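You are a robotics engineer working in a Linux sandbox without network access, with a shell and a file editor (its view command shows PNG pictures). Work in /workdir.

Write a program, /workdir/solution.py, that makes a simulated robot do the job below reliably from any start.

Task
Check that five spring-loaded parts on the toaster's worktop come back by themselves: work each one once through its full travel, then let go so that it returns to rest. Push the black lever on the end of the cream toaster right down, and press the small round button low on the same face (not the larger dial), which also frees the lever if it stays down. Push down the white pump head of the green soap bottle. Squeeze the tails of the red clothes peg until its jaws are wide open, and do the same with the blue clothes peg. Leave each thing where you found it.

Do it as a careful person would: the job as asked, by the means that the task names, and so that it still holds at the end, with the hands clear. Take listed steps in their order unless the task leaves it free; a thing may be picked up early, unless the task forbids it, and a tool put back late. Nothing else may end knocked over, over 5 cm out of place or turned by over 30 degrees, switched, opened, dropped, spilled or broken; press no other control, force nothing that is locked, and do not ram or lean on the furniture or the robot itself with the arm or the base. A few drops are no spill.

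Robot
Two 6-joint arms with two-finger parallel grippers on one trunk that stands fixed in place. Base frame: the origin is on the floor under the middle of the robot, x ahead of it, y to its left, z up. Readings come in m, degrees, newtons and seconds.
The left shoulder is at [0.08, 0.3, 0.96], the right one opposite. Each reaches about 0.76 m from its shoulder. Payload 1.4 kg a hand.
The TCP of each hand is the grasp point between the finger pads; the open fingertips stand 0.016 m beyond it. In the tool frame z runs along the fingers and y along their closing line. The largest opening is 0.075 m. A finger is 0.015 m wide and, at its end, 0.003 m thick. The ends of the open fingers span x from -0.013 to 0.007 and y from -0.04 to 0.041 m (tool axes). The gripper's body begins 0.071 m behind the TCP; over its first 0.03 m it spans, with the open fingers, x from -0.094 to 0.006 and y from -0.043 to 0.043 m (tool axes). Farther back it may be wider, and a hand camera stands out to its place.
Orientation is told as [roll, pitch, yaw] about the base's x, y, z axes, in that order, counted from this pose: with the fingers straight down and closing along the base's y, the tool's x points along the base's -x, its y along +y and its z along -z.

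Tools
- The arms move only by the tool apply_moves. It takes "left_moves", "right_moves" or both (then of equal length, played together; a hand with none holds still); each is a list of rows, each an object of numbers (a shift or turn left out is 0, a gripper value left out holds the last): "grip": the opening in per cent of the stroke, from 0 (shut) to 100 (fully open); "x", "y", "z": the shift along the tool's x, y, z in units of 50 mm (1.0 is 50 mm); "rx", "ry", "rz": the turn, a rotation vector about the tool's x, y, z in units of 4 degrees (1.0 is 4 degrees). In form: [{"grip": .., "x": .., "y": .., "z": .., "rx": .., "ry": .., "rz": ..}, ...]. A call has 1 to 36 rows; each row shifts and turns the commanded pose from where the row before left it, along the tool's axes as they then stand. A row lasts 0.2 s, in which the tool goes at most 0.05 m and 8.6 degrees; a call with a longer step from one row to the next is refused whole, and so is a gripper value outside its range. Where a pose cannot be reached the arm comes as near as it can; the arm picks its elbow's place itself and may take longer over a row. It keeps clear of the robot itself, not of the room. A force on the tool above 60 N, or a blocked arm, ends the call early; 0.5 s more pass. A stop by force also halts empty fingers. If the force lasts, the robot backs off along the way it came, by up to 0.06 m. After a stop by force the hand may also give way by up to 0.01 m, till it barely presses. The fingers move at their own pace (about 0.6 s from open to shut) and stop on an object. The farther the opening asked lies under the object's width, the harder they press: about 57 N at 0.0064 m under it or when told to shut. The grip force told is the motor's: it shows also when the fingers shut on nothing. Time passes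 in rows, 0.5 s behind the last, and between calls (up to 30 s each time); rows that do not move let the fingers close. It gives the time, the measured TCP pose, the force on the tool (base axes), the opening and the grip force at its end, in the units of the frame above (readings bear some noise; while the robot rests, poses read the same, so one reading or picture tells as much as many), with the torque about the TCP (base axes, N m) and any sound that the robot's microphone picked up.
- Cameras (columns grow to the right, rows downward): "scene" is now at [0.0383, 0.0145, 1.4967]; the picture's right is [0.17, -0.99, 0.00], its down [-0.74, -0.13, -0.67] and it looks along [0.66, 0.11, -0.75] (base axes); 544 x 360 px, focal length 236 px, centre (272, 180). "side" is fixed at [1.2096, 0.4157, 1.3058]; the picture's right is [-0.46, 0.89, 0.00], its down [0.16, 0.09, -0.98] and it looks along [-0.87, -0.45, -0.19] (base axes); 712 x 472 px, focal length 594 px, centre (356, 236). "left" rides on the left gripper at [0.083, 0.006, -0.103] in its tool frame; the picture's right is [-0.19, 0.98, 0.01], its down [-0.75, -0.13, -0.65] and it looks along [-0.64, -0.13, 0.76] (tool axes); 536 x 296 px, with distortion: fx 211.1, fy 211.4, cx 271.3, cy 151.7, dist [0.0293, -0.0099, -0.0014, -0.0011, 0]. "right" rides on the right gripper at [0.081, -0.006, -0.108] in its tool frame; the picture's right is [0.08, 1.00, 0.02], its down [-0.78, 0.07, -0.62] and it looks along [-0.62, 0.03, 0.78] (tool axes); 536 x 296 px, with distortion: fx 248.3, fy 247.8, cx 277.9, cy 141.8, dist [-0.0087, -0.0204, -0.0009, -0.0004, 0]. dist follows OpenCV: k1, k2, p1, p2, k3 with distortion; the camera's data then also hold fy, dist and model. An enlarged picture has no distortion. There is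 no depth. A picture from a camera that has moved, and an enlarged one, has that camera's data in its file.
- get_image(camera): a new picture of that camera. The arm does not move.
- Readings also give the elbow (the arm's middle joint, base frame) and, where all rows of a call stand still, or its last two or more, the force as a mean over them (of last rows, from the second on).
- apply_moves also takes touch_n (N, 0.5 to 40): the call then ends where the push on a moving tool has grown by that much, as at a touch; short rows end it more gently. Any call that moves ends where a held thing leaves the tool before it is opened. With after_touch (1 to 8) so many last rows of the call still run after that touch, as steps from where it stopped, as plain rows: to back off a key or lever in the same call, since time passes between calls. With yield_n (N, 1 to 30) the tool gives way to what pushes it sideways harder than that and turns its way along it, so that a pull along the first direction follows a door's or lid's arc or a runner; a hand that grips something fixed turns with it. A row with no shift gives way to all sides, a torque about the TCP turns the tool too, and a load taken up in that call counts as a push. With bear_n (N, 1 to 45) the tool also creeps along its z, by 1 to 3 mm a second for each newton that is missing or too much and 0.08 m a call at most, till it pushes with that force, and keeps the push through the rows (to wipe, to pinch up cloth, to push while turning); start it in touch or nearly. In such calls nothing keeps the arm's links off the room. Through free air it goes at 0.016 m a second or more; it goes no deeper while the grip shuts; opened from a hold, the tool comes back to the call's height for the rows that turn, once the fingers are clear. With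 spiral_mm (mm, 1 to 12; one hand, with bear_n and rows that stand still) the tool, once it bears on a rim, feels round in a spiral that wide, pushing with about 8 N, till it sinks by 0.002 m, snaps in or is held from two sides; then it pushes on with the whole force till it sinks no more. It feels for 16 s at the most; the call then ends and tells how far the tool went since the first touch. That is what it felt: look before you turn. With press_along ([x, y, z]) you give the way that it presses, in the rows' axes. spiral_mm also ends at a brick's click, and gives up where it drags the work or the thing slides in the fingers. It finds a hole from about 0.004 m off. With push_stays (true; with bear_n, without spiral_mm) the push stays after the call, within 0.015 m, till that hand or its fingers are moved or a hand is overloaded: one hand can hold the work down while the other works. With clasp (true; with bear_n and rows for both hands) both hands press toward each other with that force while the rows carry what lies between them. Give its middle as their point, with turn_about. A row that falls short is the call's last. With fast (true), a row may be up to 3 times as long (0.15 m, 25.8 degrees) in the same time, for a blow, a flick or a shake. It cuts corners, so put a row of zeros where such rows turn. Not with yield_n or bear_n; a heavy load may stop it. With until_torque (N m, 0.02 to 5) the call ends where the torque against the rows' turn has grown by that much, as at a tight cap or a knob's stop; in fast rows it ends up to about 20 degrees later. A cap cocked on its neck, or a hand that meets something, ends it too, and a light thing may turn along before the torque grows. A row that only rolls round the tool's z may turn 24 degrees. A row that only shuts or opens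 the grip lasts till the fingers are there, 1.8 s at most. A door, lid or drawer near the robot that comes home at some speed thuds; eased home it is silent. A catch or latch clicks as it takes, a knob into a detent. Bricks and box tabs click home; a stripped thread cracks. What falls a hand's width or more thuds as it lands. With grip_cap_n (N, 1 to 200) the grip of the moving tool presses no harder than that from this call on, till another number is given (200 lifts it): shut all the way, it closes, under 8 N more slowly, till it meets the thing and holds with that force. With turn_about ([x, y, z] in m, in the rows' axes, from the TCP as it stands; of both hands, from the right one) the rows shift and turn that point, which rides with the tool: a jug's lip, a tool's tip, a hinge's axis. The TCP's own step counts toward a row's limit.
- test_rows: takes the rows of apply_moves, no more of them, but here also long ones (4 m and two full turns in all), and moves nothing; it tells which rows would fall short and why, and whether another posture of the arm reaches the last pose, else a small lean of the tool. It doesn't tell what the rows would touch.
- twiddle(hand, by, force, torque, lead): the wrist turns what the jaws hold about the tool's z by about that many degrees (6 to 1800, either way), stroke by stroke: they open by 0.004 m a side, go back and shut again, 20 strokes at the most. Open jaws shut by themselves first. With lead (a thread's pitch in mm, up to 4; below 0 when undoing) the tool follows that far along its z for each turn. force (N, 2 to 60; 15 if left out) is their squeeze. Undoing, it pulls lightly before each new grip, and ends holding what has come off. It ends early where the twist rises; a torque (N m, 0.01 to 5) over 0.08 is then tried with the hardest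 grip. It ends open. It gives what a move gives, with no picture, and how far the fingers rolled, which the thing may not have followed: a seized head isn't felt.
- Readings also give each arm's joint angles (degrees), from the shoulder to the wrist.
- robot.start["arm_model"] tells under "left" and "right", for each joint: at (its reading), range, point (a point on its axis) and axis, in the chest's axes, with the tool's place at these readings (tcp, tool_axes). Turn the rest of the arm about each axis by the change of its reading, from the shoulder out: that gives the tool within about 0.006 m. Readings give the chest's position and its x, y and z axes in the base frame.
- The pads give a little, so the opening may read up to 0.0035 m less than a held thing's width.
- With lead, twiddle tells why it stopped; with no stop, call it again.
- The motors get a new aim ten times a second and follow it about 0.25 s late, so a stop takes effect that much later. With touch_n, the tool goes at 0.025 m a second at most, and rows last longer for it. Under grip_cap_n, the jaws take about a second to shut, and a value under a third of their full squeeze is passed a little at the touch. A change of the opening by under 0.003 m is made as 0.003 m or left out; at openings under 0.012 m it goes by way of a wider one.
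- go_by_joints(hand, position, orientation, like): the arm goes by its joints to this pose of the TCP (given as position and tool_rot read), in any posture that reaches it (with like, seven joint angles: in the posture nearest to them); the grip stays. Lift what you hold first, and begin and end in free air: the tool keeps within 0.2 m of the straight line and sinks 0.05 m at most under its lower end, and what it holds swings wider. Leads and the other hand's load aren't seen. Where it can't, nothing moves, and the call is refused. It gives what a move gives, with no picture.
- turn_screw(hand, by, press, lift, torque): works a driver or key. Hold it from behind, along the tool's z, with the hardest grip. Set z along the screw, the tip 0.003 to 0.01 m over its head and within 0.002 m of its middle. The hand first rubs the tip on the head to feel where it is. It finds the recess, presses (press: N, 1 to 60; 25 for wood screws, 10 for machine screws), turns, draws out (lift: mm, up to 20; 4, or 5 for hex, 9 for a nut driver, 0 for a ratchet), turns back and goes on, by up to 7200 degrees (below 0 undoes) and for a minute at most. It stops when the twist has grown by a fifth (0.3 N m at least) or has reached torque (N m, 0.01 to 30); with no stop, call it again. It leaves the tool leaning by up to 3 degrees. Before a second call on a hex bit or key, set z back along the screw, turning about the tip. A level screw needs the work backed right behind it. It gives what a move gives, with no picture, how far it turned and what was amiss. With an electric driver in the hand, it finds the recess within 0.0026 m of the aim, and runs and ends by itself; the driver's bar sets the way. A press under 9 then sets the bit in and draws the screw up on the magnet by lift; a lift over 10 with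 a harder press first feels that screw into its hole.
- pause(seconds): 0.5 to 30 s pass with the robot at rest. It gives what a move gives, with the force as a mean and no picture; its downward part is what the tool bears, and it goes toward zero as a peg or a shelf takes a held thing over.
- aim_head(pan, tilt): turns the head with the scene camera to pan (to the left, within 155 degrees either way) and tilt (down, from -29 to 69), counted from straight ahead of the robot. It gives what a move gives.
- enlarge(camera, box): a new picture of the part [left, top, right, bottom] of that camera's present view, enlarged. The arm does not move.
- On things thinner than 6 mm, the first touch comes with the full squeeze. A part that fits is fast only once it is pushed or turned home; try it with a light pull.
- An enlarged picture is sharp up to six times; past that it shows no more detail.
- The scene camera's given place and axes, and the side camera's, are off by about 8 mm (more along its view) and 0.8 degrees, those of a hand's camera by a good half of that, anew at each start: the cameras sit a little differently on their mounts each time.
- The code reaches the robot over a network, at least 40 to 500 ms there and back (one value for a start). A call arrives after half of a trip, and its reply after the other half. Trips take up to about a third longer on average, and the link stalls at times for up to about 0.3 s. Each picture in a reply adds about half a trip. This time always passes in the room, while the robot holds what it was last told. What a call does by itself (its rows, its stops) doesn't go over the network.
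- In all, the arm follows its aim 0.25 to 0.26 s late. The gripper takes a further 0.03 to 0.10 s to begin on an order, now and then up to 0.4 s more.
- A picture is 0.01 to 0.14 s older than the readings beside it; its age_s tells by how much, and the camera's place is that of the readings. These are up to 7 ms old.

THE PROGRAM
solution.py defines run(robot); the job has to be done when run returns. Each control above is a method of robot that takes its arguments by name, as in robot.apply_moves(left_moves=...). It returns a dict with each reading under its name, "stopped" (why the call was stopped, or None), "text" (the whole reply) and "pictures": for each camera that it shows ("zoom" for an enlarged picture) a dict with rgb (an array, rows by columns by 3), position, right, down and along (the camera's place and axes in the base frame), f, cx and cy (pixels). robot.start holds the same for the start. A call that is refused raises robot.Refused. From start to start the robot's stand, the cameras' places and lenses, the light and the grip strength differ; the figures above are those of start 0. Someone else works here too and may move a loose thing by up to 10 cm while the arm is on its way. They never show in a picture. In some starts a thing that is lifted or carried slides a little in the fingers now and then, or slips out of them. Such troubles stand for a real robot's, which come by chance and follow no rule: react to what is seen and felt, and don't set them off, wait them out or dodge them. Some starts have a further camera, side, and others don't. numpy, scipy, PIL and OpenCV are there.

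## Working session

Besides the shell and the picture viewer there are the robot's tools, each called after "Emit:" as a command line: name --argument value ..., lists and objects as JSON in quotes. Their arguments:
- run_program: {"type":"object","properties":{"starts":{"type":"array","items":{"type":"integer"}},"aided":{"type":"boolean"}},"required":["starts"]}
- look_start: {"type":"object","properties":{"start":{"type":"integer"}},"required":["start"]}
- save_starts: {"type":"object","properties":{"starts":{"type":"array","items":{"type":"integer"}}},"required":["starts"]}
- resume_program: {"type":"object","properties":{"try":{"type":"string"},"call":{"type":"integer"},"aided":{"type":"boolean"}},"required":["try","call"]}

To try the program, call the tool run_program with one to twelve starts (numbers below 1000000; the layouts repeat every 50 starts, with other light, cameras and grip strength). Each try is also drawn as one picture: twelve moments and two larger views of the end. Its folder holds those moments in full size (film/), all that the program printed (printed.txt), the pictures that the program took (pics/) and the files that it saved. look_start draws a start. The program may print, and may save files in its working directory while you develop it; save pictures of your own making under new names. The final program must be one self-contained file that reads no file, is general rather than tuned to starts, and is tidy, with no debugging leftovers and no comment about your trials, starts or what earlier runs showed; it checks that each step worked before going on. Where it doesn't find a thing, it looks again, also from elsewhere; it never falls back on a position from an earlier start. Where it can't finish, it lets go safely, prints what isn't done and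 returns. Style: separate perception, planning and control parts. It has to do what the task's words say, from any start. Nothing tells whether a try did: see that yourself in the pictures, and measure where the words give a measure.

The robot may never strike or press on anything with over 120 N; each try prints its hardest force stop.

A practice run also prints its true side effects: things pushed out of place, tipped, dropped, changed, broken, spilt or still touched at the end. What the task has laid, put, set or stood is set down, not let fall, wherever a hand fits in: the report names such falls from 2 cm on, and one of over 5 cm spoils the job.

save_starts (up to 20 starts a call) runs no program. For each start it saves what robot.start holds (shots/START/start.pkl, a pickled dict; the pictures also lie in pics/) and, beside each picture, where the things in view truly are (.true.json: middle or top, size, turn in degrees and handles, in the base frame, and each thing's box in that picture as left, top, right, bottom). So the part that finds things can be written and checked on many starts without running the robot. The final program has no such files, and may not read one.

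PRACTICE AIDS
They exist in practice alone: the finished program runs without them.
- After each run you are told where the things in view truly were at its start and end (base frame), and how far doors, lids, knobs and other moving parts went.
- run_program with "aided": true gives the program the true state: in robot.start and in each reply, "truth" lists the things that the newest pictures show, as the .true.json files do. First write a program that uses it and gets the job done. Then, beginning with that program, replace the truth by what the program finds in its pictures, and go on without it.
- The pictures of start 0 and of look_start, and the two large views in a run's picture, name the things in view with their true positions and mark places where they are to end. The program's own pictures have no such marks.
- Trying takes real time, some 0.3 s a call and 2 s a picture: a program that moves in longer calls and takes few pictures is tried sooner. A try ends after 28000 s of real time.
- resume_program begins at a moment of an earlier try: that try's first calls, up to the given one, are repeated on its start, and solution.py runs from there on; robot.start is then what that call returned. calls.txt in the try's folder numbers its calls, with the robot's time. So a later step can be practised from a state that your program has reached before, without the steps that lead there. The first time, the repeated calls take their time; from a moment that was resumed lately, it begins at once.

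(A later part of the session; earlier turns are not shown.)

Emit:
run_program --starts '[601255,103586,423104,817928,797632,216157,142125,599764,8946,727698,536427,263510]'

```text
start 601255: the program ran to its end; ended at 262 s after 200 calls; force stops 0; side effects: none; picture: runs/077_start601255/film.png
truly, at the start (base frame, m): toaster lever middle [0.703, -0.239, 1.045], slid to -0.0 (shut 0.0, open 0.076); washing-up liquid pump head middle [0.671, 0.048, 1.082], slid to -0.0 (shut 0.0, open 0.016); seventh clothes peg jaw middle [0.573, 0.001, 0.923], turned to -0.0 degrees (shut 0.0, open 16.0); ninth clothes peg jaw middle [0.513, -0.049, 0.923], turned to -0.0 degrees (shut 0.0, open 16.0); toaster browning dial middle [0.612, -0.172, 0.956], turned to 100.0 degrees (shut 0.0, open 250.0); clothes peg middle [0.521, -0.048, 0.923], turned 13.0 degrees; clothes peg middle [0.581, 0.005, 0.923], turned 37.0 degrees; toaster middle [0.723, -0.264, 1.013], turned -141.0 degrees; washing-up liquid pump middle [0.684, 0.06, 0.986], turned -48.0 degrees
truly, at the end (base frame, m): toaster lever middle [0.703, -0.239, 1.045], slid to -0.0 (shut 0.0, open 0.076); toaster cancel button middle [0.661, -0.138, 0.956], slid to -0.0 (shut 0.0, open 0.002); washing-up liquid pump head middle [0.671, 0.049, 1.082], slid to -0.0 (shut 0.0, open 0.016); seventh clothes peg jaw middle [0.568, -0.001, 0.923], turned to -0.0 degrees (shut 0.0, open 16.0); ninth clothes peg jaw middle [0.508, -0.051, 0.923], turned to -0.0 degrees (shut 0.0, open 16.0); toaster browning dial middle [0.612, -0.172, 0.956], turned to 100.0 degrees (shut 0.0, open 250.0); clothes peg middle [0.516, -0.05, 0.923], turned 14.0 degrees; toaster middle [0.723, -0.264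, 1.013], turned -141.0 degrees; hood isolator switch middle [0.724, -0.49, 1.214], turned to 0.0 degrees (shut 0.0, open 50.0); clothes peg middle [0.575, 0.003, 0.923], turned 36.0 degrees; washing-up liquid pump middle [0.684, 0.061, 0.986], turned -46.0 degrees
truly, parts that move: toaster lever slides from 0 (shut) to 76 (open) mm: -0 at the start, -0 to 76 on the way, -0 at the end; washing-up liquid pump head slides from 0 (shut) to 16 (open) mm: -0 at the start, -0 to 16 on the way, -0 at the end; seventh clothes peg jaw turns from 0 (shut) to 16 (open) degrees: -0 at the start, -0 to 16 on the way, -0 at the end; ninth clothes peg jaw turns from 0 (shut) to 16 (open) degrees: -0 at the start, -0 to 16 on the way, -0 at the end; toaster browning dial turns from 0 (shut) to 250 (open) degrees: 100 at the start, 100 to 100 on the way, 100 at the end; toaster cancel button slides from 0 (shut) to 2 (open) mm: -0 at the start, -0 to 2 on the way, -0 at the end; dishwasher isolator switch turns from 0 (shut) to 50 (open) degrees: 0 at the start, 0 to 0 on the way, 0 at the end; kettle switch turns from 0 (shut) to 14 (open) degrees: 0 at the start, 0 to 0 on the way, 0 at the end
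All five parts came back.

start 103586: the program ran to its end; ended at 273 s after 194 calls; force stops 1, the hardest at 60 N; side effects: none; picture: runs/077_start103586/film.png
truly, at the start (base frame, m): toaster lever middle [0.665, -0.184, 1.031], slid to -0.0 (shut 0.0, open 0.076); toaster cancel button middle [0.608, -0.09, 0.943], slid to -0.0 (shut 0.0, open 0.002); washing-up liquid pump head middle [0.576, 0.128, 1.069], slid to -0.0 (shut 0.0, open 0.016); seventh clothes peg jaw middle [0.487, 0.062, 0.91], turned to -0.0 degrees (shut 0.0, open 16.0); ninth clothes peg jaw middle [0.419, -0.049, 0.91], turned to -0.0 degrees (shut 0.0, open 16.0); toaster browning dial middle [0.564, -0.131, 0.943], turned to 100.0 degrees (shut 0.0, open 250.0); clothes peg middle [0.496, 0.065, 0.91], turned 22.0 degrees; clothes peg middle [0.421, -0.04, 0.91], turned 86.0 degrees; washing-up liquid pump middle [0.594, 0.126, 0.972], turned -96.0 degrees; toaster middle [0.687, -0.205, 1.0], turned -133.0 degrees; saucepan middle [0.732, 0.235, 0.954], turned -105.0 degrees; saucepan lid middle [0.754, 0.316, 1.02], turned -105.0 degrees; baking cupboard right door middle [0.426, 0.07, 0.504], turned to 0.0 degrees (shut 0.0, open 100.0)
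truly, at the end (base frame, m): toaster lever middle [0.665, -0.184, 1.031], slid to -0.0 (shut 0.0, open 0.076); toaster cancel button middle [0.608, -0.09, 0.943], slid to -0.0 (shut 0.0, open 0.002); washing-up liquid pump head middle [0.576, 0.128, 1.069], slid to -0.0 (shut 0.0, open 0.016); seventh clothes peg jaw middle [0.486, 0.061, 0.91], turned to -0.0 degrees (shut 0.0, open 16.0); ninth clothes peg jaw middle [0.42, -0.053, 0.91], turned to -0.0 degrees (shut 0.0, open 16.0); toaster browning dial middle [0.564, -0.131, 0.943], turned to 100.0 degrees (shut 0.0, open 250.0); washing-up liquid pump middle [0.594, 0.126, 0.972], turned -96.0 degrees; clothes peg middle [0.421, -0.044, 0.91], turned 87.0 degrees; clothes peg middle [0.495, 0.063, 0.91], turned 22.0 degrees; toaster middle [0.687, -0.205, 1.0], turned -133.0 degrees; hood isolator switch middle [0.721, -0.429, 1.201], turned to 0.0 degrees (shut 0.0, open 50.0); saucepan lid middle [0.754, 0.316, 1.02], turned -105.0 degrees; fridge isolator switch middle [0.749, -0.4, 1.201], turned to 0.0 degrees (shut 0.0, open 50.0); saucepan middle [0.732, 0.235, 0.954], turned -105.0 degrees; oven isolator switch middle [0.776, -0.371, 1.201], turned to 0.0 degrees (shut 0.0, open 50.0)
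truly, parts that move: toaster lever slides from 0 (shut) to 76 (open) mm: -0 at the start, -0 to 75.6 on the way, -0 at the end; toaster cancel button slides from 0 (shut) to 2 (open) mm: -0 at the start, -0 to 2 on the way, -0 at the end; washing-up liquid pump head slides from 0 (shut) to 16 (open) mm: -0 at the start, -0 to 16 on the way, -0 at the end; seventh clothes peg jaw turns from 0 (shut) to 16 (open) degrees: -0 at the start, -0 to 16 on the way, -0 at the end; ninth clothes peg jaw turns from 0 (shut) to 16 (open) degrees: -0 at the start, -0 to 16 on the way, -0 at the end; toaster browning dial turns from 0 (shut) to 250 (open) degrees: 100 at the start, 100 to 100 on the way, 100 at the end; baking cupboard right door turns from 0 (shut) to 100 (open) degrees: 0 at the start, 0 to 0 on the way, 0 at the end; hood isolator switch turns from 0 (shut) to 50 (open) degrees: 0 at the start, 0 to 0 on the way, 0 at the end
toaster lever: a move ended early: stopped in row 3 (right hand): the force on the tool passed its limit at 60 N (the readings are from after the stop); the commanded pose is now the measured one
All five parts came back.

start 423104: the program ran to its end; ended at 248 s after 192 calls; force stops 0; side effects: none; picture: runs/077_start423104/film.png
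truly, at the start (base frame, m): toaster lever middle [0.597, -0.205, 1.044], slid to -0.0 (shut 0.0, open 0.076); toaster cancel button middle [0.546, -0.108, 0.956], slid to -0.0 (shut 0.0, open 0.002); washing-up liquid pump head middle [0.587, 0.09, 1.082], slid to -0.0 (shut 0.0, open 0.016); seventh clothes peg jaw middle [0.435, 0.014, 0.923], turned to -0.0 degrees (shut 0.0, open 16.0); ninth clothes peg jaw middle [0.335, -0.107, 0.923], turned to -0.0 degrees (shut 0.0, open 16.0); clothes peg middle [0.341, -0.1, 0.923], turned 58.0 degrees; toaster browning dial middle [0.5, -0.147, 0.956], turned to 100.0 degrees (shut 0.0, open 250.0); washing-up liquid pump middle [0.585, 0.107, 0.985], turned 6.0 degrees; clothes peg middle [0.444, 0.017, 0.923], turned 26.0 degrees; toaster middle [0.619, -0.228, 1.013], turned -136.0 degrees; saucepan middle [0.721, 0.293, 0.967], turned -154.0 degrees; saucepan lid middle [0.797, 0.329, 1.033], turned -154.0 degrees; baking cupboard right door middle [0.372, 0.06, 0.517], turned to 0.0 degrees (shut 0.0, open 100.0)
truly, at the end (base frame, m): toaster lever middle [0.597, -0.205, 1.044], slid to -0.0 (shut 0.0, open 0.076); toaster cancel button middle [0.546, -0.108, 0.956], slid to -0.0 (shut 0.0, open 0.002); washing-up liquid pump head middle [0.586, 0.09, 1.082], slid to -0.0 (shut 0.0, open 0.016); seventh clothes peg jaw middle [0.435, 0.014, 0.923], turned to -0.0 degrees (shut 0.0, open 16.0); ninth clothes peg jaw middle [0.332, -0.11, 0.923], turned to -0.0 degrees (shut 0.0, open 16.0); toaster browning dial middle [0.5, -0.147, 0.956], turned to 100.0 degrees (shut 0.0, open 250.0); clothes peg middle [0.338, -0.103, 0.923], turned 58.0 degrees; toaster middle [0.619, -0.228, 1.013], turned -136.0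 degrees; washing-up liquid pump middle [0.584, 0.108, 0.985], turned 6.0 degrees; hood isolator switch middle [0.641, -0.453, 1.214], turned to 0.0 degrees (shut 0.0, open 50.0); fridge isolator switch middle [0.67, -0.426, 1.214], turned to 0.0 degrees (shut 0.0, open 50.0); clothes peg middle [0.444, 0.017, 0.923], turned 27.0 degrees; oven isolator switch middle [0.699, -0.398, 1.214], turned to 0.0 degrees (shut 0.0, open 50.0); saucepan middle [0.721, 0.293, 0.967], turned -154.0 degrees
truly, parts that move: toaster lever slides from 0 (shut) to 76 (open) mm: -0 at the start, -0 to 75.9 on the way, -0 at the end; toaster cancel button slides from 0 (shut) to 2 (open) mm: -0 at the start, -0 to 2 on the way, -0 at the end; washing-up liquid pump head slides from 0 (shut) to 16 (open) mm: -0 at the start, -0 to 16 on the way, -0 at the end; seventh clothes peg jaw turns from 0 (shut) to 16 (open) degrees: -0 at the start, -0 to 16 on the way, -0 at the end; ninth clothes peg jaw turns from 0 (shut) to 16 (open) degrees: -0 at the start, -0 to 16 on the way, -0 at the end; toaster browning dial turns from 0 (shut) to 250 (open) degrees: 100 at the start, 100 to 100 on the way, 100 at the end; baking cupboard right door turns from 0 (shut) to 100 (open) degrees: 0 at the start, 0 to 0 on the way, 0 at the end; hood isolator switch turns from 0 (shut) to 50 (open) degrees: 0 at the start, 0 to 0 on the way, 0 at the end
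blue peg: the blue peg is not where it was seen
All five parts came back.

start 817928: the program ran to its end; ended at 276 s after 183 calls; force stops 0; side effects: none; picture: runs/077_start817928/film.png
truly, at the start (base frame, m): toaster lever middle [0.665, -0.188, 1.043], slid to -0.0 (shut 0.0, open 0.076); toaster cancel button middle [0.606, -0.096, 0.955], slid to -0.0 (shut 0.0, open 0.002); washing-up liquid pump head middle [0.613, 0.137, 1.081], slid to -0.0 (shut 0.0, open 0.016); seventh clothes peg jaw middle [0.487, 0.062, 0.921], turned to -0.0 degrees (shut 0.0, open 16.0); ninth clothes peg jaw middle [0.499, -0.032, 0.921], turned to -0.0 degrees (shut 0.0, open 16.0); clothes peg middle [0.495, 0.06, 0.921], turned -11.0 degrees; washing-up liquid pump middle [0.631, 0.136, 0.984], turned -93.0 degrees; toaster browning dial middle [0.563, -0.139, 0.955], turned to 100.0 degrees (shut 0.0, open 250.0); clothes peg middle [0.505, -0.026, 0.921], turned 56.0 degrees; toaster middle [0.689, -0.209, 1.012], turned -131.0 degrees; saucepan middle [0.744, 0.332, 0.966], turned -167.0 degrees; baking cupboard right door middle [0.419, 0.057, 0.516], turned to 0.0 degrees (shut 0.0, open 100.0); saucepan lid middle [0.825, 0.351, 1.032], turned -167.0 degrees
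truly, at the end (base frame, m): toaster lever middle [0.665, -0.188, 1.043], slid to -0.0 (shut 0.0, open 0.076); toaster cancel button middle [0.606, -0.096, 0.955], slid to -0.0 (shut 0.0, open 0.002); washing-up liquid pump head middle [0.613, 0.137, 1.081], slid to -0.0 (shut 0.0, open 0.016); seventh clothes peg jaw middle [0.485, 0.064, 0.921], turned to -0.0 degrees (shut 0.0, open 16.0); ninth clothes peg jaw middle [0.5, -0.029, 0.921], turned to -0.0 degrees (shut 0.0, open 16.0); toaster browning dial middle [0.563, -0.139, 0.955], turned to 100.0 degrees (shut 0.0, open 250.0); clothes peg middle [0.493, 0.061, 0.921], turned -11.0 degrees; washing-up liquid pump middle [0.631, 0.136, 0.984], turned -93.0 degrees; toaster middle [0.689, -0.209, 1.012], turned -131.0 degrees; clothes peg middle [0.505, -0.023, 0.921], turned 57.0 degrees; hood isolator switch middle [0.73, -0.432, 1.213], turned to 0.0 degrees (shut 0.0, open 50.0); fridge isolator switch middle [0.756, -0.402, 1.213], turned to 0.0 degrees (shut 0.0, open 50.0)
truly, parts that move: toaster lever slides from 0 (shut) to 76 (open) mm: -0 at the start, -0 to 76 on the way, -0 at the end; toaster cancel button slides from 0 (shut) to 2 (open) mm: -0 at the start, -0 to 2 on the way, -0 at the end; washing-up liquid pump head slides from 0 (shut) to 16 (open) mm: -0 at the start, -0 to 16 on the way, -0 at the end; seventh clothes peg jaw turns from 0 (shut) to 16 (open) degrees: -0 at the start, -0 to 16 on the way, -0 at the end; ninth clothes peg jaw turns from 0 (shut) to 16 (open) degrees: -0 at the start, -0 to 16 on the way, -0 at the end; toaster browning dial turns from 0 (shut) to 250 (open) degrees: 100 at the start, 100 to 100 on the way, 100 at the end; baking cupboard right door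 turns from 0 (shut) to 100 (open) degrees: 0 at the start, 0 to 0 on the way, 0 at the end; hood isolator switch turns from 0 (shut) to 50 (open) degrees: 0 at the start, 0 to 0 on the way, 0 at the end
All five parts came back.

start 797632: the program ran to its end; ended at 220 s after 164 calls; force stops 0; side effects: none; picture: runs/077_start797632/film.png
truly, at the start (base frame, m): toaster lever middle [0.64, -0.243, 1.028], slid to -0.0 (shut 0.0, open 0.076); toaster cancel button middle [0.592, -0.144, 0.94], slid to -0.0 (shut 0.0, open 0.002); washing-up liquid pump head middle [0.535, 0.094, 1.066], slid to -0.0 (shut 0.0, open 0.016); seventh clothes peg jaw middle [0.554, 0.001, 0.907], turned to -0.0 degrees (shut 0.0, open 16.0); ninth clothes peg jaw middle [0.462, -0.096, 0.907], turned to -0.0 degrees (shut 0.0, open 16.0); clothes peg middle [0.47, -0.093, 0.907], turned 30.0 degrees; washing-up liquid pump middle [0.552, 0.099, 0.969], turned -74.0 degrees; toaster browning dial middle [0.545, -0.181, 0.94], turned to 100.0 degrees (shut 0.0, open 250.0); clothes peg middle [0.559, 0.008, 0.907], turned 64.0 degrees; toaster middle [0.661, -0.266, 0.997], turned -138.0 degrees; saucepan middle [0.736, 0.205, 0.951], turned -179.0 degrees; saucepan lid middle [0.819, 0.206, 1.017], turned -179.0 degrees
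truly, at the end (base frame, m): toaster lever middle [0.64, -0.243, 1.028], slid to -0.0 (shut 0.0, open 0.076); toaster cancel button middle [0.592, -0.144, 0.94], slid to -0.0 (shut 0.0, open 0.002); washing-up liquid pump head middle [0.535, 0.094, 1.066], slid to -0.0 (shut 0.0, open 0.016); seventh clothes peg jaw middle [0.555, -0.004, 0.907], turned to -0.0 degrees (shut 0.0, open 16.0); ninth clothes peg jaw middle [0.463, -0.095, 0.907], turned to -0.0 degrees (shut 0.0, open 16.0); toaster browning dial middle [0.545, -0.181, 0.94], turned to 100.0 degrees (shut 0.0, open 250.0); clothes peg middle [0.471, -0.092, 0.907], turned 30.0 degrees; toaster middle [0.661, -0.266, 0.997], turned -138.0 degrees; washing-up liquid pump middle [0.553, 0.099, 0.969], turned -74.0 degrees; clothes peg middle [0.559, 0.003, 0.907], turned 66.0 degrees
truly, parts that move: toaster lever slides from 0 (shut) to 76 (open) mm: -0 at the start, -0 to 76 on the way, -0 at the end; toaster cancel button slides from 0 (shut) to 2 (open) mm: -0 at the start, -0 to 2 on the way, -0 at the end; washing-up liquid pump head slides from 0 (shut) to 16 (open) mm: -0 at the start, -0 to 16 on the way, -0 at the end; seventh clothes peg jaw turns from 0 (shut) to 16 (open) degrees: -0 at the start, -0 to 16 on the way, -0 at the end; ninth clothes peg jaw turns from 0 (shut) to 16 (open) degrees: -0 at the start, -0 to 16 on the way, -0 at the end; toaster browning dial turns from 0 (shut) to 250 (open) degrees: 100 at the start, 100 to 100 on the way, 100 at the end; kettle switch turns from 0 (shut) to 14 (open) degrees: 0 at the start, 0 to 0 on the way, 0 at the end; kettle lid turns from 0 (shut) to 82 (open) degrees: -0 at the start, -0 to -0 on the way, -0 at the end
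All five parts came back.

start 216157: the program ran to its end; ended at 298 s after 196 calls; force stops 0; side effects: spilled 3 ml or g; picture: runs/077_start216157/film.png
truly, at the start (base frame, m): toaster lever middle [0.634, -0.26, 1.032], slid to -0.0 (shut 0.0, open 0.076); toaster cancel button middle [0.583, -0.163, 0.944], slid to -0.0 (shut 0.0, open 0.002); washing-up liquid pump head middle [0.607, 0.064, 1.07], slid to -0.0 (shut 0.0, open 0.016); seventh clothes peg jaw middle [0.515, 0.046, 0.911], turned to -0.0 degrees (shut 0.0, open 16.0); ninth clothes peg jaw middle [0.434, -0.177, 0.911], turned to -0.0 degrees (shut 0.0, open 16.0); clothes peg middle [0.436, -0.168, 0.911], turned 83.0 degrees; toaster browning dial middle [0.537, -0.201, 0.944], turned to 100.0 degrees (shut 0.0, open 250.0); clothes peg middle [0.521, 0.053, 0.911], turned 52.0 degrees; washing-up liquid pump middle [0.625, 0.068, 0.973], turned -77.0 degrees; toaster middle [0.655, -0.283, 1.001], turned -136.0 degrees; saucepan middle [0.698, 0.252, 0.954], turned 174.0 degrees; saucepan lid middle [0.781, 0.244, 1.021], turned 174.0 degrees
truly, at the end (base frame, m): toaster lever middle [0.634, -0.26, 1.032], slid to -0.0 (shut 0.0, open 0.076); toaster cancel button middle [0.583, -0.163, 0.944], slid to -0.0 (shut 0.0, open 0.002); washing-up liquid pump head middle [0.608, 0.064, 1.07], slid to -0.0 (shut 0.0, open 0.016); seventh clothes peg jaw middle [0.515, 0.047, 0.911], turned to -0.0 degrees (shut 0.0, open 16.0); ninth clothes peg jaw middle [0.433, -0.176, 0.911], turned to -0.0 degrees (shut 0.0, open 16.0); clothes peg middle [0.435, -0.167, 0.911], turned 83.0 degrees; toaster browning dial middle [0.537, -0.201, 0.944], turned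 to 100.0 degrees (shut 0.0, open 250.0); toaster middle [0.655, -0.283, 1.001], turned -137.0 degrees; clothes peg middle [0.522, 0.054, 0.911], turned 51.0 degrees; hood isolator switch middle [0.676, -0.508, 1.202], turned to 0.0 degrees (shut 0.0, open 50.0); fridge isolator switch middle [0.705, -0.481, 1.202], turned to 0.0 degrees (shut 0.0, open 50.0); washing-up liquid pump middle [0.625, 0.068, 0.973], turned -77.0 degrees; saucepan middle [0.698, 0.252, 0.954], turned 174.0 degrees
truly, parts that move: toaster lever slides from 0 (shut) to 76 (open) mm: -0 at the start, -0 to 76 on the way, -0 at the end; toaster cancel button slides from 0 (shut) to 2 (open) mm: -0 at the start, -0 to 2 on the way, -0 at the end; washing-up liquid pump head slides from 0 (shut) to 16 (open) mm: -0 at the start, -0 to 16 on the way, -0 at the end; seventh clothes peg jaw turns from 0 (shut) to 16 (open) degrees: -0 at the start, -0 to 16 on the way, -0 at the end; ninth clothes peg jaw turns from 0 (shut) to 16 (open) degrees: -0 at the start, -0 to 16 on the way, -0 at the end; toaster browning dial turns from 0 (shut) to 250 (open) degrees: 100 at the start, 100 to 100 on the way, 100 at the end; hood isolator switch turns from 0 (shut) to 50 (open) degrees: 0 at the start, 0 to 0 on the way, 0 at the end; fridge isolator switch turns from 0 (shut) to 50 (open) degrees: 0 at the start, 0 to 0 on the way, 0 at the end
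All five parts came back.

start 142125: the program ran to its end; ended at 292 s after 175 calls; force stops 0; side effects: none; picture: runs/077_start142125/film.png
truly, at the start (base frame, m): toaster lever middle [0.607, -0.232, 1.046], slid to -0.0 (shut 0.0, open 0.076); toaster cancel button middle [0.555, -0.135, 0.957], slid to -0.0 (shut 0.0, open 0.002); washing-up liquid pump head middle [0.514, 0.11, 1.083], slid to -0.0 (shut 0.0, open 0.016); seventh clothes peg jaw middle [0.527, 0.024, 0.925], turned to -0.0 degrees (shut 0.0, open 16.0); ninth clothes peg jaw middle [0.382, -0.127, 0.925], turned to -0.0 degrees (shut 0.0, open 16.0); washing-up liquid pump middle [0.53, 0.118, 0.987], turned -63.0 degrees; toaster browning dial middle [0.509, -0.174, 0.957], turned to 100.0 degrees (shut 0.0, open 250.0); clothes peg middle [0.392, -0.126, 0.925], turned 12.0 degrees; clothes peg middle [0.535, 0.03, 0.925], turned 45.0 degrees; toaster middle [0.628, -0.255, 1.014], turned -136.0 degrees; saucepan middle [0.723, 0.303, 0.968], turned 174.0 degrees; saucepan lid middle [0.805, 0.294, 1.035], turned 174.0 degrees
truly, at the end (base frame, m): toaster lever middle [0.607, -0.232, 1.046], slid to -0.0 (shut 0.0, open 0.076); toaster cancel button middle [0.555, -0.135, 0.957], slid to -0.0 (shut 0.0, open 0.002); washing-up liquid pump head middle [0.514, 0.11, 1.084], slid to -0.0 (shut 0.0, open 0.016); seventh clothes peg jaw middle [0.526, 0.022, 0.925], turned to -0.0 degrees (shut 0.0, open 16.0); ninth clothes peg jaw middle [0.385, -0.124, 0.925], turned to -0.0 degrees (shut 0.0, open 16.0); toaster browning dial middle [0.509, -0.174, 0.957], turned to 100.0 degrees (shut 0.0, open 250.0); clothes peg middle [0.395, -0.123,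 0.925], turned 9.0 degrees; toaster middle [0.628, -0.255, 1.014], turned -136.0 degrees; washing-up liquid pump middle [0.53, 0.118, 0.987], turned -63.0 degrees; clothes peg middle [0.533, 0.028, 0.925], turned 45.0 degrees
truly, parts that move: toaster lever slides from 0 (shut) to 76 (open) mm: -0 at the start, -0 to 76 on the way, -0 at the end; toaster cancel button slides from 0 (shut) to 2 (open) mm: -0 at the start, -0 to 2 on the way, -0 at the end; washing-up liquid pump head slides from 0 (shut) to 16 (open) mm: -0 at the start, -0 to 16 on the way, -0 at the end; seventh clothes peg jaw turns from 0 (shut) to 16 (open) degrees: -0 at the start, -0 to 16 on the way, -0 at the end; ninth clothes peg jaw turns from 0 (shut) to 16 (open) degrees: -0 at the start, -0 to 16 on the way, -0 at the end; toaster browning dial turns from 0 (shut) to 250 (open) degrees: 100 at the start, 100 to 100 on the way, 100 at the end; kettle switch turns from 0 (shut) to 14 (open) degrees: 0 at the start, 0 to 0 on the way, 0 at the end; kettle lid turns from 0 (shut) to 82 (open) degrees: -0 at the start, -0 to -0 on the way, -0 at the end
All five parts came back.

start 599764: the program ran to its end; ended at 237 s after 183 calls; force stops 0; side effects: none; picture: runs/077_start599764/film.png
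truly, at the start (base frame, m): toaster lever middle [0.691, -0.19, 1.027], slid to -0.0 (shut 0.0, open 0.076); toaster cancel button middle [0.627, -0.101, 0.938], slid to -0.0 (shut 0.0, open 0.002); washing-up liquid pump head middle [0.594, 0.083, 1.064], slid to -0.0 (shut 0.0, open 0.016); seventh clothes peg jaw middle [0.51, 0.085, 0.905], turned to -0.0 degrees (shut 0.0, open 16.0); ninth clothes peg jaw middle [0.42, -0.063, 0.905], turned to -0.0 degrees (shut 0.0, open 16.0); clothes peg middle [0.422, -0.055, 0.905], turned 83.0 degrees; clothes peg middle [0.518, 0.088, 0.905], turned 33.0 degrees; toaster browning dial middle [0.587, -0.146, 0.938], turned to 100.0 degrees (shut 0.0, open 250.0); washing-up liquid pump middle [0.612, 0.086, 0.968], turned -81.0 degrees; toaster middle [0.715, -0.21, 0.995], turned -129.0 degrees; saucepan middle [0.755, 0.268, 0.949], turned -141.0 degrees; saucepan lid middle [0.819, 0.321, 1.016], turned -141.0 degrees
truly, at the end (base frame, m): toaster lever middle [0.691, -0.19, 1.027], slid to -0.0 (shut 0.0, open 0.076); toaster cancel button middle [0.627, -0.101, 0.938], slid to -0.0 (shut 0.0, open 0.002); washing-up liquid pump head middle [0.594, 0.084, 1.064], slid to -0.0 (shut 0.0, open 0.016); seventh clothes peg jaw middle [0.51, 0.083, 0.905], turned to -0.0 degrees (shut 0.0, open 16.0); ninth clothes peg jaw middle [0.419, -0.066, 0.905], turned to -0.0 degrees (shut 0.0, open 16.0); clothes peg middle [0.421, -0.058, 0.905], turned 83.0 degrees; toaster browning dial middle [0.587, -0.146, 0.938], turned to 100.0 degrees (shut 0.0, open 250.0); clothes peg middle [0.517, 0.087, 0.905], turned 33.0 degrees; washing-up liquid pump middle [0.612, 0.086, 0.968], turned -81.0 degrees; toaster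 middle [0.715, -0.21, 0.995], turned -129.0 degrees
truly, parts that move: toaster lever slides from 0 (shut) to 76 (open) mm: -0 at the start, -0 to 76 on the way, -0 at the end; toaster cancel button slides from 0 (shut) to 2 (open) mm: -0 at the start, -0 to 2 on the way, -0 at the end; washing-up liquid pump head slides from 0 (shut) to 16 (open) mm: -0 at the start, -0 to 16 on the way, -0 at the end; seventh clothes peg jaw turns from 0 (shut) to 16 (open) degrees: -0 at the start, -0 to 16 on the way, -0 at the end; ninth clothes peg jaw turns from 0 (shut) to 16 (open) degrees: -0 at the start, -0 to 16 on the way, -0 at the end; toaster browning dial turns from 0 (shut) to 250 (open) degrees: 100 at the start, 100 to 100 on the way, 100 at the end; kettle lid turns from 0 (shut) to 82 (open) degrees: -0 at the start, -0 to -0 on the way, -0 at the end; kettle switch turns from 0 (shut) to 14 (open) degrees: 0 at the start, 0 to 0 on the way, 0 at the end
All five parts came back.

start 8946: the program ran to its end; ended at 273 s after 197 calls; force stops 1, the hardest at 60 N; side effects: none; picture: runs/077_start8946/film.png
truly, at the start (base frame, m): toaster lever middle [0.652, -0.207, 1.035], slid to -0.0 (shut 0.0, open 0.076); washing-up liquid pump head middle [0.613, 0.075, 1.073], slid to -0.0 (shut 0.0, open 0.016); seventh clothes peg jaw middle [0.573, 0.002, 0.914], turned to -0.0 degrees (shut 0.0, open 16.0); ninth clothes peg jaw middle [0.486, -0.044, 0.914], turned to -0.0 degrees (shut 0.0, open 16.0); toaster browning dial middle [0.551, -0.154, 0.947], turned to 100.0 degrees (shut 0.0, open 250.0); washing-up liquid pump middle [0.608, 0.092, 0.976], turned 15.0 degrees; clothes peg middle [0.487, -0.035, 0.914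], turned 90.0 degrees; clothes peg middle [0.577, 0.01, 0.914], turned 68.0 degrees; saucepan middle [0.691, 0.291, 0.958], turned -152.0 degrees; saucepan lid middle [0.765, 0.33, 1.024], turned -152.0 degrees; toaster middle [0.675, -0.228, 1.004], turned -133.0 degrees
truly, at the end (base frame, m): toaster lever middle [0.652, -0.207, 1.035], slid to -0.0 (shut 0.0, open 0.076); toaster cancel button middle [0.595, -0.113, 0.947], slid to -0.0 (shut 0.0, open 0.002); washing-up liquid pump head middle [0.613, 0.075, 1.073], slid to -0.0 (shut 0.0, open 0.016); seventh clothes peg jaw middle [0.571, 0.001, 0.914], turned to -0.0 degrees (shut 0.0, open 16.0); ninth clothes peg jaw middle [0.485, -0.047, 0.914], turned to -0.0 degrees (shut 0.0, open 16.0); toaster browning dial middle [0.552, -0.155, 0.947], turned to 100.0 degrees (shut 0.0, open 250.0); toaster middle [0.675, -0.228, 1.004], turned -133.0 degrees; clothes peg middle [0.486, -0.038, 0.914], turned 89.0 degrees; washing-up liquid pump middle [0.608, 0.092, 0.976], turned 15.0 degrees; saucepan middle [0.691, 0.291, 0.958], turned -152.0 degrees; saucepan lid middle [0.765, 0.33, 1.024], turned -152.0 degrees; clothes peg middle [0.575, 0.009, 0.914], turned 69.0 degrees
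truly, parts that move: toaster lever slides from 0 (shut) to 76 (open) mm: -0 at the start, -0 to 75.5 on the way, -0 at the end; washing-up liquid pump head slides from 0 (shut) to 16 (open) mm: -0 at the start, -0 to 16 on the way, -0 at the end; seventh clothes peg jaw turns from 0 (shut) to 16 (open) degrees: -0 at the start, -0 to 16 on the way, -0 at the end; ninth clothes peg jaw turns from 0 (shut) to 16 (open) degrees: -0 at the start, -0 to 16 on the way, -0 at the end; toaster browning dial turns from 0 (shut) to 250 (open) degrees: 100 at the start, 100 to 100 on the way, 100 at the end; toaster cancel button slides from 0 (shut) to 2 (open) mm: -0 at the start, -0 to 2 on the way, -0 at the end; kettle switch turns from 0 (shut) to 14 (open) degrees: 0 at the start, 0 to 0 on the way, 0 at the end; dishwasher isolator switch turns from 0 (shut) to 50 (open) degrees: 0 at the start, 0 to 0 on the way, 0 at the end
toaster lever: a move ended early: stopped in row 3 (right hand): the force on the tool passed its limit at 60 N (the readings are from after the stop); the commanded pose is now the measured one
All five parts came back.

start 727698: the program ran to its end; ended at 250 s after 189 calls; force stops 0; side effects: none; picture: runs/077_start727698/film.png
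truly, at the start (base frame, m): toaster lever middle [0.687, -0.192, 1.027], slid to -0.0 (shut 0.0, open 0.076); toaster cancel button middle [0.63, -0.097, 0.939], slid to -0.0 (shut 0.0, open 0.002); washing-up liquid pump head middle [0.576, 0.119, 1.065], slid to -0.0 (shut 0.0, open 0.016); seventh clothes peg jaw middle [0.565, 0.01, 0.906], turned to -0.0 degrees (shut 0.0, open 16.0); ninth clothes peg jaw middle [0.464, -0.122, 0.906], turned to -0.0 degrees (shut 0.0, open 16.0); clothes peg middle [0.468, -0.114, 0.906], turned 64.0 degrees; toaster browning dial middle [0.587, -0.138, 0.939], turned to 100.0 degrees (shut 0.0, open 250.0); washing-up liquid pump middle [0.588, 0.133, 0.968], turned -40.0 degrees; clothes peg middle [0.568, 0.018, 0.906], turned 75.0 degrees; toaster middle [0.709, -0.213, 0.996], turned -133.0 degrees
truly, at the end (base frame, m): toaster lever middle [0.687, -0.192, 1.027], slid to -0.0 (shut 0.0, open 0.076); toaster cancel button middle [0.63, -0.097, 0.939], slid to -0.0 (shut 0.0, open 0.002); washing-up liquid pump head middle [0.576, 0.119, 1.065], slid to -0.0 (shut 0.0, open 0.016); seventh clothes peg jaw middle [0.565, 0.011, 0.906], turned to -0.0 degrees (shut 0.0, open 16.0); ninth clothes peg jaw middle [0.462, -0.125, 0.906], turned to -0.0 degrees (shut 0.0, open 16.0); clothes peg middle [0.466, -0.117, 0.906], turned 64.0 degrees; toaster browning dial middle [0.587, -0.138, 0.939], turned to 100.0 degrees (shut 0.0, open 250.0); washing-up liquid pump middle [0.588, 0.133, 0.968], turned -40.0 degrees; toaster middle [0.709, -0.213, 0.996], turned -133.0 degrees; clothes peg middle [0.568, 0.019, 0.906], turned 76.0 degrees
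truly, parts that move: toaster lever slides from 0 (shut) to 76 (open) mm: -0 at the start, -0 to 76 on the way, -0 at the end; toaster cancel button slides from 0 (shut) to 2 (open) mm: -0 at the start, -0 to 2 on the way, -0 at the end; washing-up liquid pump head slides from 0 (shut) to 16 (open) mm: -0 at the start, -0 to 16 on the way, -0 at the end; seventh clothes peg jaw turns from 0 (shut) to 16 (open) degrees: -0 at the start, -0 to 16 on the way, -0 at the end; ninth clothes peg jaw turns from 0 (shut) to 16 (open) degrees: -0 at the start, -0 to 16 on the way, -0 at the end; toaster browning dial turns from 0 (shut) to 250 (open) degrees: 100 at the start, 100 to 100 on the way, 100 at the end; hood isolator switch turns from 0 (shut) to 50 (open) degrees: 0 at the start, 0 to 0 on the way, 0 at the end; kettle switch turns from 0 (shut) to 14 (open) degrees: 0 at the start, 0 to 0 on the way, 0 at the end
All five parts came back.

start 536427: the program ran to its end; ended at 279 s after 175 calls; force stops 0; side effects: none; picture: runs/077_start536427/film.png
truly, at the start (base frame, m): toaster lever middle [0.649, -0.265, 1.04], slid to -0.0 (shut 0.0, open 0.076); washing-up liquid pump head middle [0.543, 0.09, 1.077], slid to -0.0 (shut 0.0, open 0.016); seventh clothes peg jaw middle [0.573, -0.03, 0.918], turned to -0.0 degrees (shut 0.0, open 16.0); ninth clothes peg jaw middle [0.489, -0.082, 0.918], turned to -0.0 degrees (shut 0.0, open 16.0); toaster browning dial middle [0.553, -0.206, 0.951], turned to 100.0 degrees (shut 0.0, open 250.0); washing-up liquid pump middle [0.56, 0.096, 0.981], turned -68.0 degrees; clothes peg middle [0.493, -0.074, 0.918], turned 71.0 degrees; clothes peg middle [0.577, -0.021, 0.918],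 turned 72.0 degrees; toaster middle [0.67, -0.288, 1.008], turned -137.0 degrees; saucepan middle [0.8, 0.169, 0.962], turned -93.0 degrees; saucepan lid middle [0.805, 0.252, 1.029], turned -93.0 degrees
truly, at the end (base frame, m): toaster lever middle [0.652, -0.268, 1.04], slid to -0.0 (shut 0.0, open 0.076); toaster cancel button middle [0.603, -0.169, 0.951], slid to -0.0 (shut 0.0, open 0.002); washing-up liquid pump head middle [0.543, 0.09, 1.077], slid to -0.0 (shut 0.0, open 0.016); seventh clothes peg jaw middle [0.576, -0.036, 0.918], turned to -0.0 degrees (shut 0.0, open 16.0); ninth clothes peg jaw middle [0.487, -0.088, 0.919], turned to -0.0 degrees (shut 0.0, open 16.0); toaster browning dial middle [0.556, -0.207, 0.951], turned to 100.0 degrees (shut 0.0, open 250.0); washing-up liquid pump middle [0.56, 0.096, 0.981], turned -68.0 degrees; toaster middle [0.672, -0.291, 1.008], turned -138.0 degrees; clothes peg middle [0.491, -0.079, 0.918], turned 70.0 degrees; hood isolator switch middle [0.689, -0.514, 1.209], turned to 0.0 degrees (shut 0.0, open 50.0); fridge isolator switch middle [0.719, -0.487, 1.209], turned to 0.0 degrees (shut 0.0, open 50.0); clothes peg middle [0.58, -0.027, 0.919], turned 74.0 degrees; oven isolator switch middle [0.748, -0.459, 1.209], turned to 0.0 degrees (shut 0.0, open 50.0)
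truly, parts that move: toaster lever slides from 0 (shut) to 76 (open) mm: -0 at the start, -0 to 76 on the way, -0 at the end; washing-up liquid pump head slides from 0 (shut) to 16 (open) mm: -0 at the start, -0 to 16 on the way, -0 at the end; seventh clothes peg jaw turns from 0 (shut) to 16 (open) degrees: -0 at the start, -0 to 16 on the way, -0 at the end; ninth clothes peg jaw turns from 0 (shut) to 16 (open) degrees: -0 at the start, -0 to 16 on the way, -0 at the end; toaster browning dial turns from 0 (shut) to 250 (open) degrees: 100 at the start, 100 to 100 on the way, 100 at the end; hood isolator switch turns from 0 (shut) to 50 (open) degrees: 0 at the start, 0 to 0 on the way, 0 at the end; fridge isolator switch turns from 0 (shut) to 50 (open) degrees: 0 at the start, 0 to 0 on the way, 0 at the end; oven isolator switch turns from 0 (shut) to 50 (open) degrees: 0 at the start, 0 to 0 on the way, 0 at the end
All five parts came back.

start 263510: the program ran to its end; ended at 261 s after 171 calls; force stops 0; side effects: none; picture: runs/077_start263510/film.png
truly, at the start (base frame, m): toaster lever middle [0.646, -0.095, 1.043], slid to -0.0 (shut 0.0, open 0.076); washing-up liquid pump head middle [0.533, 0.195, 1.08], slid to -0.0 (shut 0.0, open 0.016); seventh clothes peg jaw middle [0.553, 0.135, 0.922], turned to -0.0 degrees (shut 0.0, open 16.0); ninth clothes peg jaw middle [0.405, 0.072, 0.922], turned to -0.0 degrees (shut 0.0, open 16.0); clothes peg middle [0.408, 0.081, 0.922], turned 78.0 degrees; washing-up liquid pump middle [0.546, 0.207, 0.984], turned -50.0 degrees; toaster browning dial middle [0.542, -0.051, 0.954], turned to 100.0 degrees (shut 0.0, open 250.0); clothes peg middle [0.553, 0.144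, 0.922], turned 100.0 degrees; toaster middle [0.671, -0.114, 1.011], turned -128.0 degrees; baking cupboard right door middle [0.386, 0.136, 0.515], turned to 0.0 degrees (shut 0.0, open 100.0); saucepan middle [0.721, 0.363, 0.965], turned -83.0 degrees
truly, at the end (base frame, m): toaster lever middle [0.646, -0.095, 1.043], slid to -0.0 (shut 0.0, open 0.076); toaster cancel button middle [0.582, -0.006, 0.954], slid to -0.0 (shut 0.0, open 0.002); washing-up liquid pump head middle [0.533, 0.195, 1.08], slid to -0.0 (shut 0.0, open 0.016); seventh clothes peg jaw middle [0.558, 0.13, 0.922], turned to -0.0 degrees (shut 0.0, open 16.0); ninth clothes peg jaw middle [0.405, 0.073, 0.922], turned to -0.0 degrees (shut 0.0, open 16.0); washing-up liquid pump middle [0.546, 0.207, 0.984], turned -50.0 degrees; clothes peg middle [0.408, 0.082, 0.922], turned 79.0 degrees; clothes peg middle [0.556, 0.139, 0.922], turned 106.0 degrees; toaster browning dial middle [0.542, -0.051, 0.954], turned to 100.0 degrees (shut 0.0, open 250.0); saucepan lid middle [0.71, 0.445, 1.032], turned -83.0 degrees; saucepan middle [0.721, 0.363, 0.965], turned -83.0 degrees; toaster middle [0.671, -0.114, 1.011], turned -128.0 degrees
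truly, parts that move: toaster lever slides from 0 (shut) to 76 (open) mm: -0 at the start, -0 to 76 on the way, -0 at the end; washing-up liquid pump head slides from 0 (shut) to 16 (open) mm: -0 at the start, -0 to 16 on the way, -0 at the end; seventh clothes peg jaw turns from 0 (shut) to 16 (open) degrees: -0 at the start, -0 to 16 on the way, -0 at the end; ninth clothes peg jaw turns from 0 (shut) to 16 (open) degrees: -0 at the start, -0 to 16 on the way, -0 at the end; toaster browning dial turns from 0 (shut) to 250 (open) degrees: 100 at the start, 100 to 100 on the way, 100 at the end; baking cupboard right door turns from 0 (shut) to 100 (open) degrees: 0 at the start, 0 to 0 on the way, 0 at the end; toaster cancel button slides from 0 (shut) to 2 (open) mm: -0 at the start, -0 to 2 on the way, -0 at the end; kettle lid turns from 0 (shut) to 82 (open) degrees: -0 at the start, -0 to -0 on the way, -0 at the end
All five parts came back.
```

```bash
cd /workdir && cat dev/probe_truth.py && ls runs/077_start536427 && grep -n -i -E "click|thud" runs/077_start536427/calls.txt | cut -c1-200 | head -20; sed -n 45,85p runs/077_start536427/calls.txt | cut -c1-220
```

```text
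def run(robot):
    seen = list(robot.start.get("truth") or [])
    for camera in ("right", "left", "scene"):
        seen += list(robot.get_image(camera=camera).get("truth") or [])
    said = set()
    for thing in seen:
        text = str({k: v for k, v in thing.items() if k not in ("box", "size", "boxes")})
        if ("button" in text or "seventh" in text or "'toaster'" in text) and text not in said:
            said.add(text)
            print(text[:330])
calls.txt
film
film.png
pics
printed.txt
solution.py
45 66.0 s apply_moves
46 66.3 s enlarge
47 69.9 s apply_moves
48 71.5 s apply_moves
49 73.3 s apply_moves
50 78.8 s apply_moves
51 79.8 s go_by_joints
52 80.1 s enlarge
53 81.6 s enlarge
54 82.2 s enlarge
55 83.0 s enlarge
56 84.0 s enlarge
57 86.7 s apply_moves
58 92.2 s apply_moves
59 92.5 s enlarge
60 96.1 s apply_moves
61 96.4 s enlarge
62 98.4 s apply_moves
63 98.7 s enlarge
64 100.5 s apply_moves
65 102.1 s apply_moves
66 103.5 s apply_moves
67 105.0 s apply_moves
68 106.4 s apply_moves
69 107.8 s apply_moves
70 109.2 s apply_moves
71 110.6 s apply_moves
72 112.0 s apply_moves
73 113.5 s apply_moves
74 114.9 s apply_moves
75 116.3 s apply_moves
76 119.5 s apply_moves
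77 121.1 s apply_moves
78 123.3 s apply_moves
79 128.5 s apply_moves
80 129.6 s go_by_joints
81 129.8 s enlarge
82 131.4 s enlarge
83 131.9 s enlarge
84 132.5 s enlarge
85 133.9 s enlarge
```

View /workdir/runs/077_start536427/film.png

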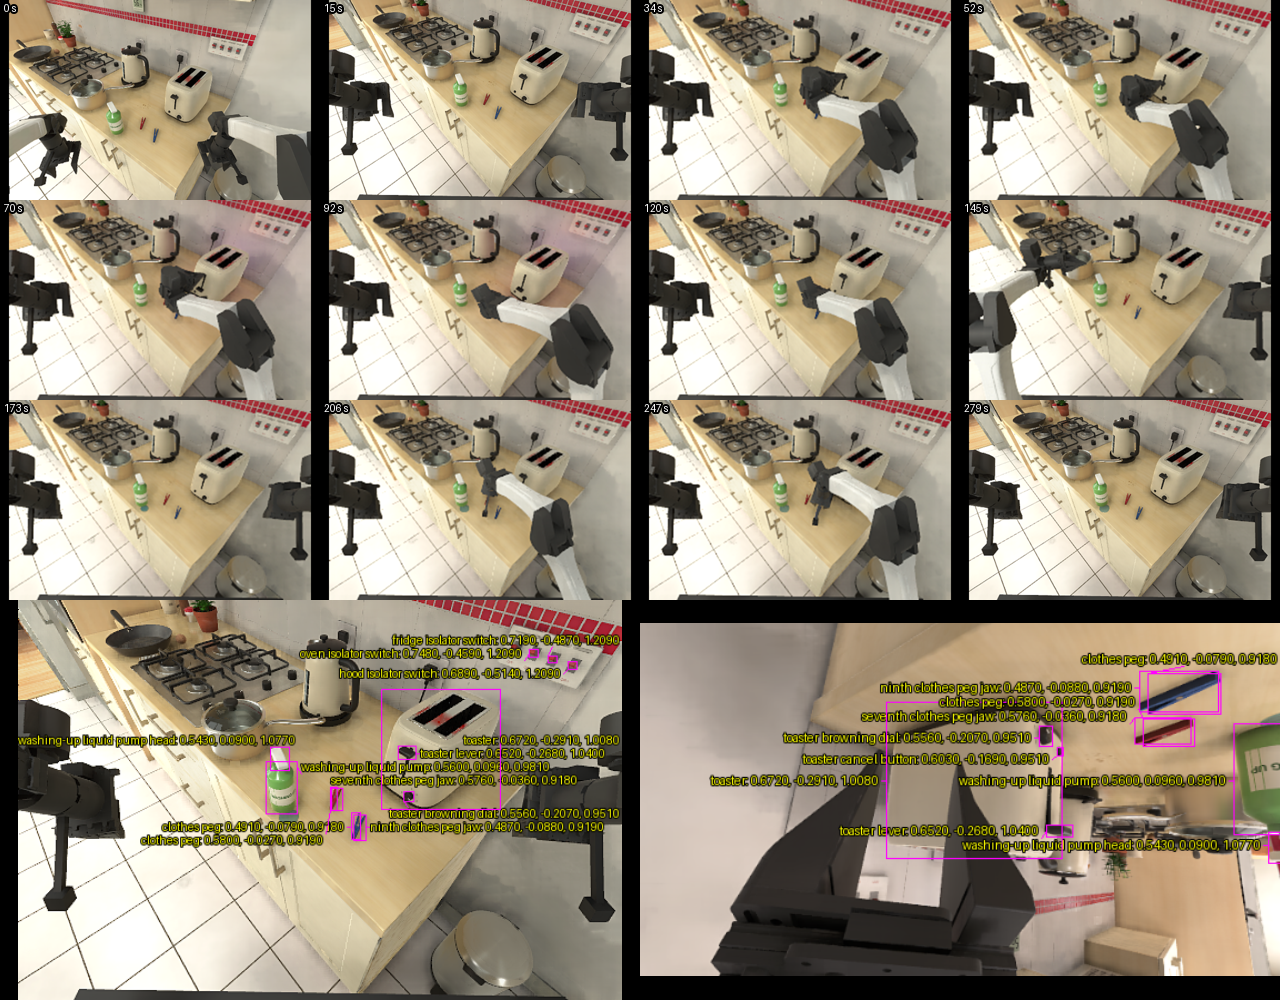

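```bash
cd /workdir && cp dev/probe_truth.py solution.py && echo "NOTE: solution.py is the probe; restore with cp solution_final_v11.py solution.py"
```

```text
NOTE: solution.py is the probe; restore with cp solution_final_v11.py solution.py
```

Emit:
resume_program --try "077_start536427" --call 75 --aided true

```text
start 536427: the program ran to its end; ended at 118 s after 3 calls; force stops 0; side effects: toaster cancel is still touched; picture: runs/078_start536427/film.png
truly, at the start (base frame, m): toaster lever middle [0.649, -0.265, 1.04], slid to -0.0 (shut 0.0, open 0.076); washing-up liquid pump head middle [0.543, 0.09, 1.077], slid to -0.0 (shut 0.0, open 0.016); seventh clothes peg jaw middle [0.573, -0.03, 0.918], turned to -0.0 degrees (shut 0.0, open 16.0); ninth clothes peg jaw middle [0.489, -0.082, 0.918], turned to -0.0 degrees (shut 0.0, open 16.0); toaster browning dial middle [0.553, -0.206, 0.951], turned to 100.0 degrees (shut 0.0, open 250.0); washing-up liquid pump middle [0.56, 0.096, 0.981], turned -68.0 degrees; clothes peg middle [0.493, -0.074, 0.918], turned 71.0 degrees; clothes peg middle [0.577, -0.021, 0.918], turned 72.0 degrees; toaster middle [0.67, -0.288, 1.008], turned -137.0 degrees; saucepan middle [0.8, 0.169, 0.962], turned -93.0 degrees; saucepan lid middle [0.805, 0.252, 1.029], turned -93.0 degrees
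truly, at the end (base frame, m): toaster lever middle [0.652, -0.268, 1.04], slid to -0.0 (shut 0.0, open 0.076); toaster cancel button middle [0.604, -0.171, 0.951], slid to 0.0017 (shut 0.0, open 0.002); washing-up liquid pump head middle [0.543, 0.09, 1.077], slid to -0.0 (shut 0.0, open 0.016); seventh clothes peg jaw middle [0.573, -0.03, 0.918], turned to -0.0 degrees (shut 0.0, open 16.0); ninth clothes peg jaw middle [0.489, -0.082, 0.918], turned to -0.0 degrees (shut 0.0, open 16.0); toaster browning dial middle [0.556, -0.207, 0.951], turned to 100.0 degrees (shut 0.0, open 250.0); clothes peg middle [0.493, -0.074, 0.918], turned 71.0 degrees; clothes peg middle [0.577, -0.021, 0.918], turned 72.0 degrees; toaster middle [0.672, -0.291, 1.008], turned -138.0 degrees; washing-up liquid pump middle [0.56, 0.096, 0.981], turned -68.0 degrees; toaster cord middle [0.864, -0.319, 0.947]; kettle switch middle [0.875, 0.024, 0.951], turned to 0.0 degrees (shut 0.0, open 14.0); toaster plug middle [0.924, -0.311, 1.083], turned -137.0 degrees; kettle middle [0.958, -0.03, 1.027], turned -137.0 degrees; dishwasher isolator switch middle [0.777, -0.432, 1.209], turned to 0.0 degrees (shut 0.0, open 50.0); kettle base middle [0.981, -0.009, 0.925], turned -137.0 degrees
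truly, parts that move: toaster lever slides from 0 (shut) to 76 (open) mm: -0 at the start, -0 to 76 on the way, -0 at the end; washing-up liquid pump head slides from 0 (shut) to 16 (open) mm: -0 at the start, -0 to -0 on the way, -0 at the end; seventh clothes peg jaw turns from 0 (shut) to 16 (open) degrees: -0 at the start, -0 to -0 on the way, -0 at the end; ninth clothes peg jaw turns from 0 (shut) to 16 (open) degrees: -0 at the start, -0 to -0 on the way, -0 at the end; toaster browning dial turns from 0 (shut) to 250 (open) degrees: 100 at the start, 100 to 100 on the way, 100 at the end; hood isolator switch turns from 0 (shut) to 50 (open) degrees: 0 at the start, 0 to 0 on the way, 0 at the end; fridge isolator switch turns from 0 (shut) to 50 (open) degrees: 0 at the start, 0 to 0 on the way, 0 at the end; oven isolator switch turns from 0 (shut) to 50 (open) degrees: 0 at the start, 0 to 0 on the way, 0 at the end
{'name': 'seventh clothes peg jaw', 'centre': [0.573, -0.03, 0.918], 'moves': 'turns', 'axis': [0.0, 0.0, 1.0], 'pivot': [0.574, -0.025, 0.913], 'now': -0.0, 'shut_open': [0.0, 16.0]}
{'name': 'toaster', 'centre': [0.672, -0.291, 1.008], 'yaw': -138.0, 'tilt': 0, 'foot_top_z': [0.913, 1.103]}
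{'name': 'toaster cancel button', 'centre': [0.604, -0.171, 0.951], 'handles': [[0.603, -0.169, 0.951]], 'moves': 'slides', 'axis': [0.67, -0.74, 0.0], 'now': 0.0017, 'shut_open': [0.0, 0.002]}
```

```bash
cd /workdir && cp solution_final_v11.py solution.py && md5sum solution.py
```

```text
84b3a13b2657f7320496468f7b021079  solution.py
```

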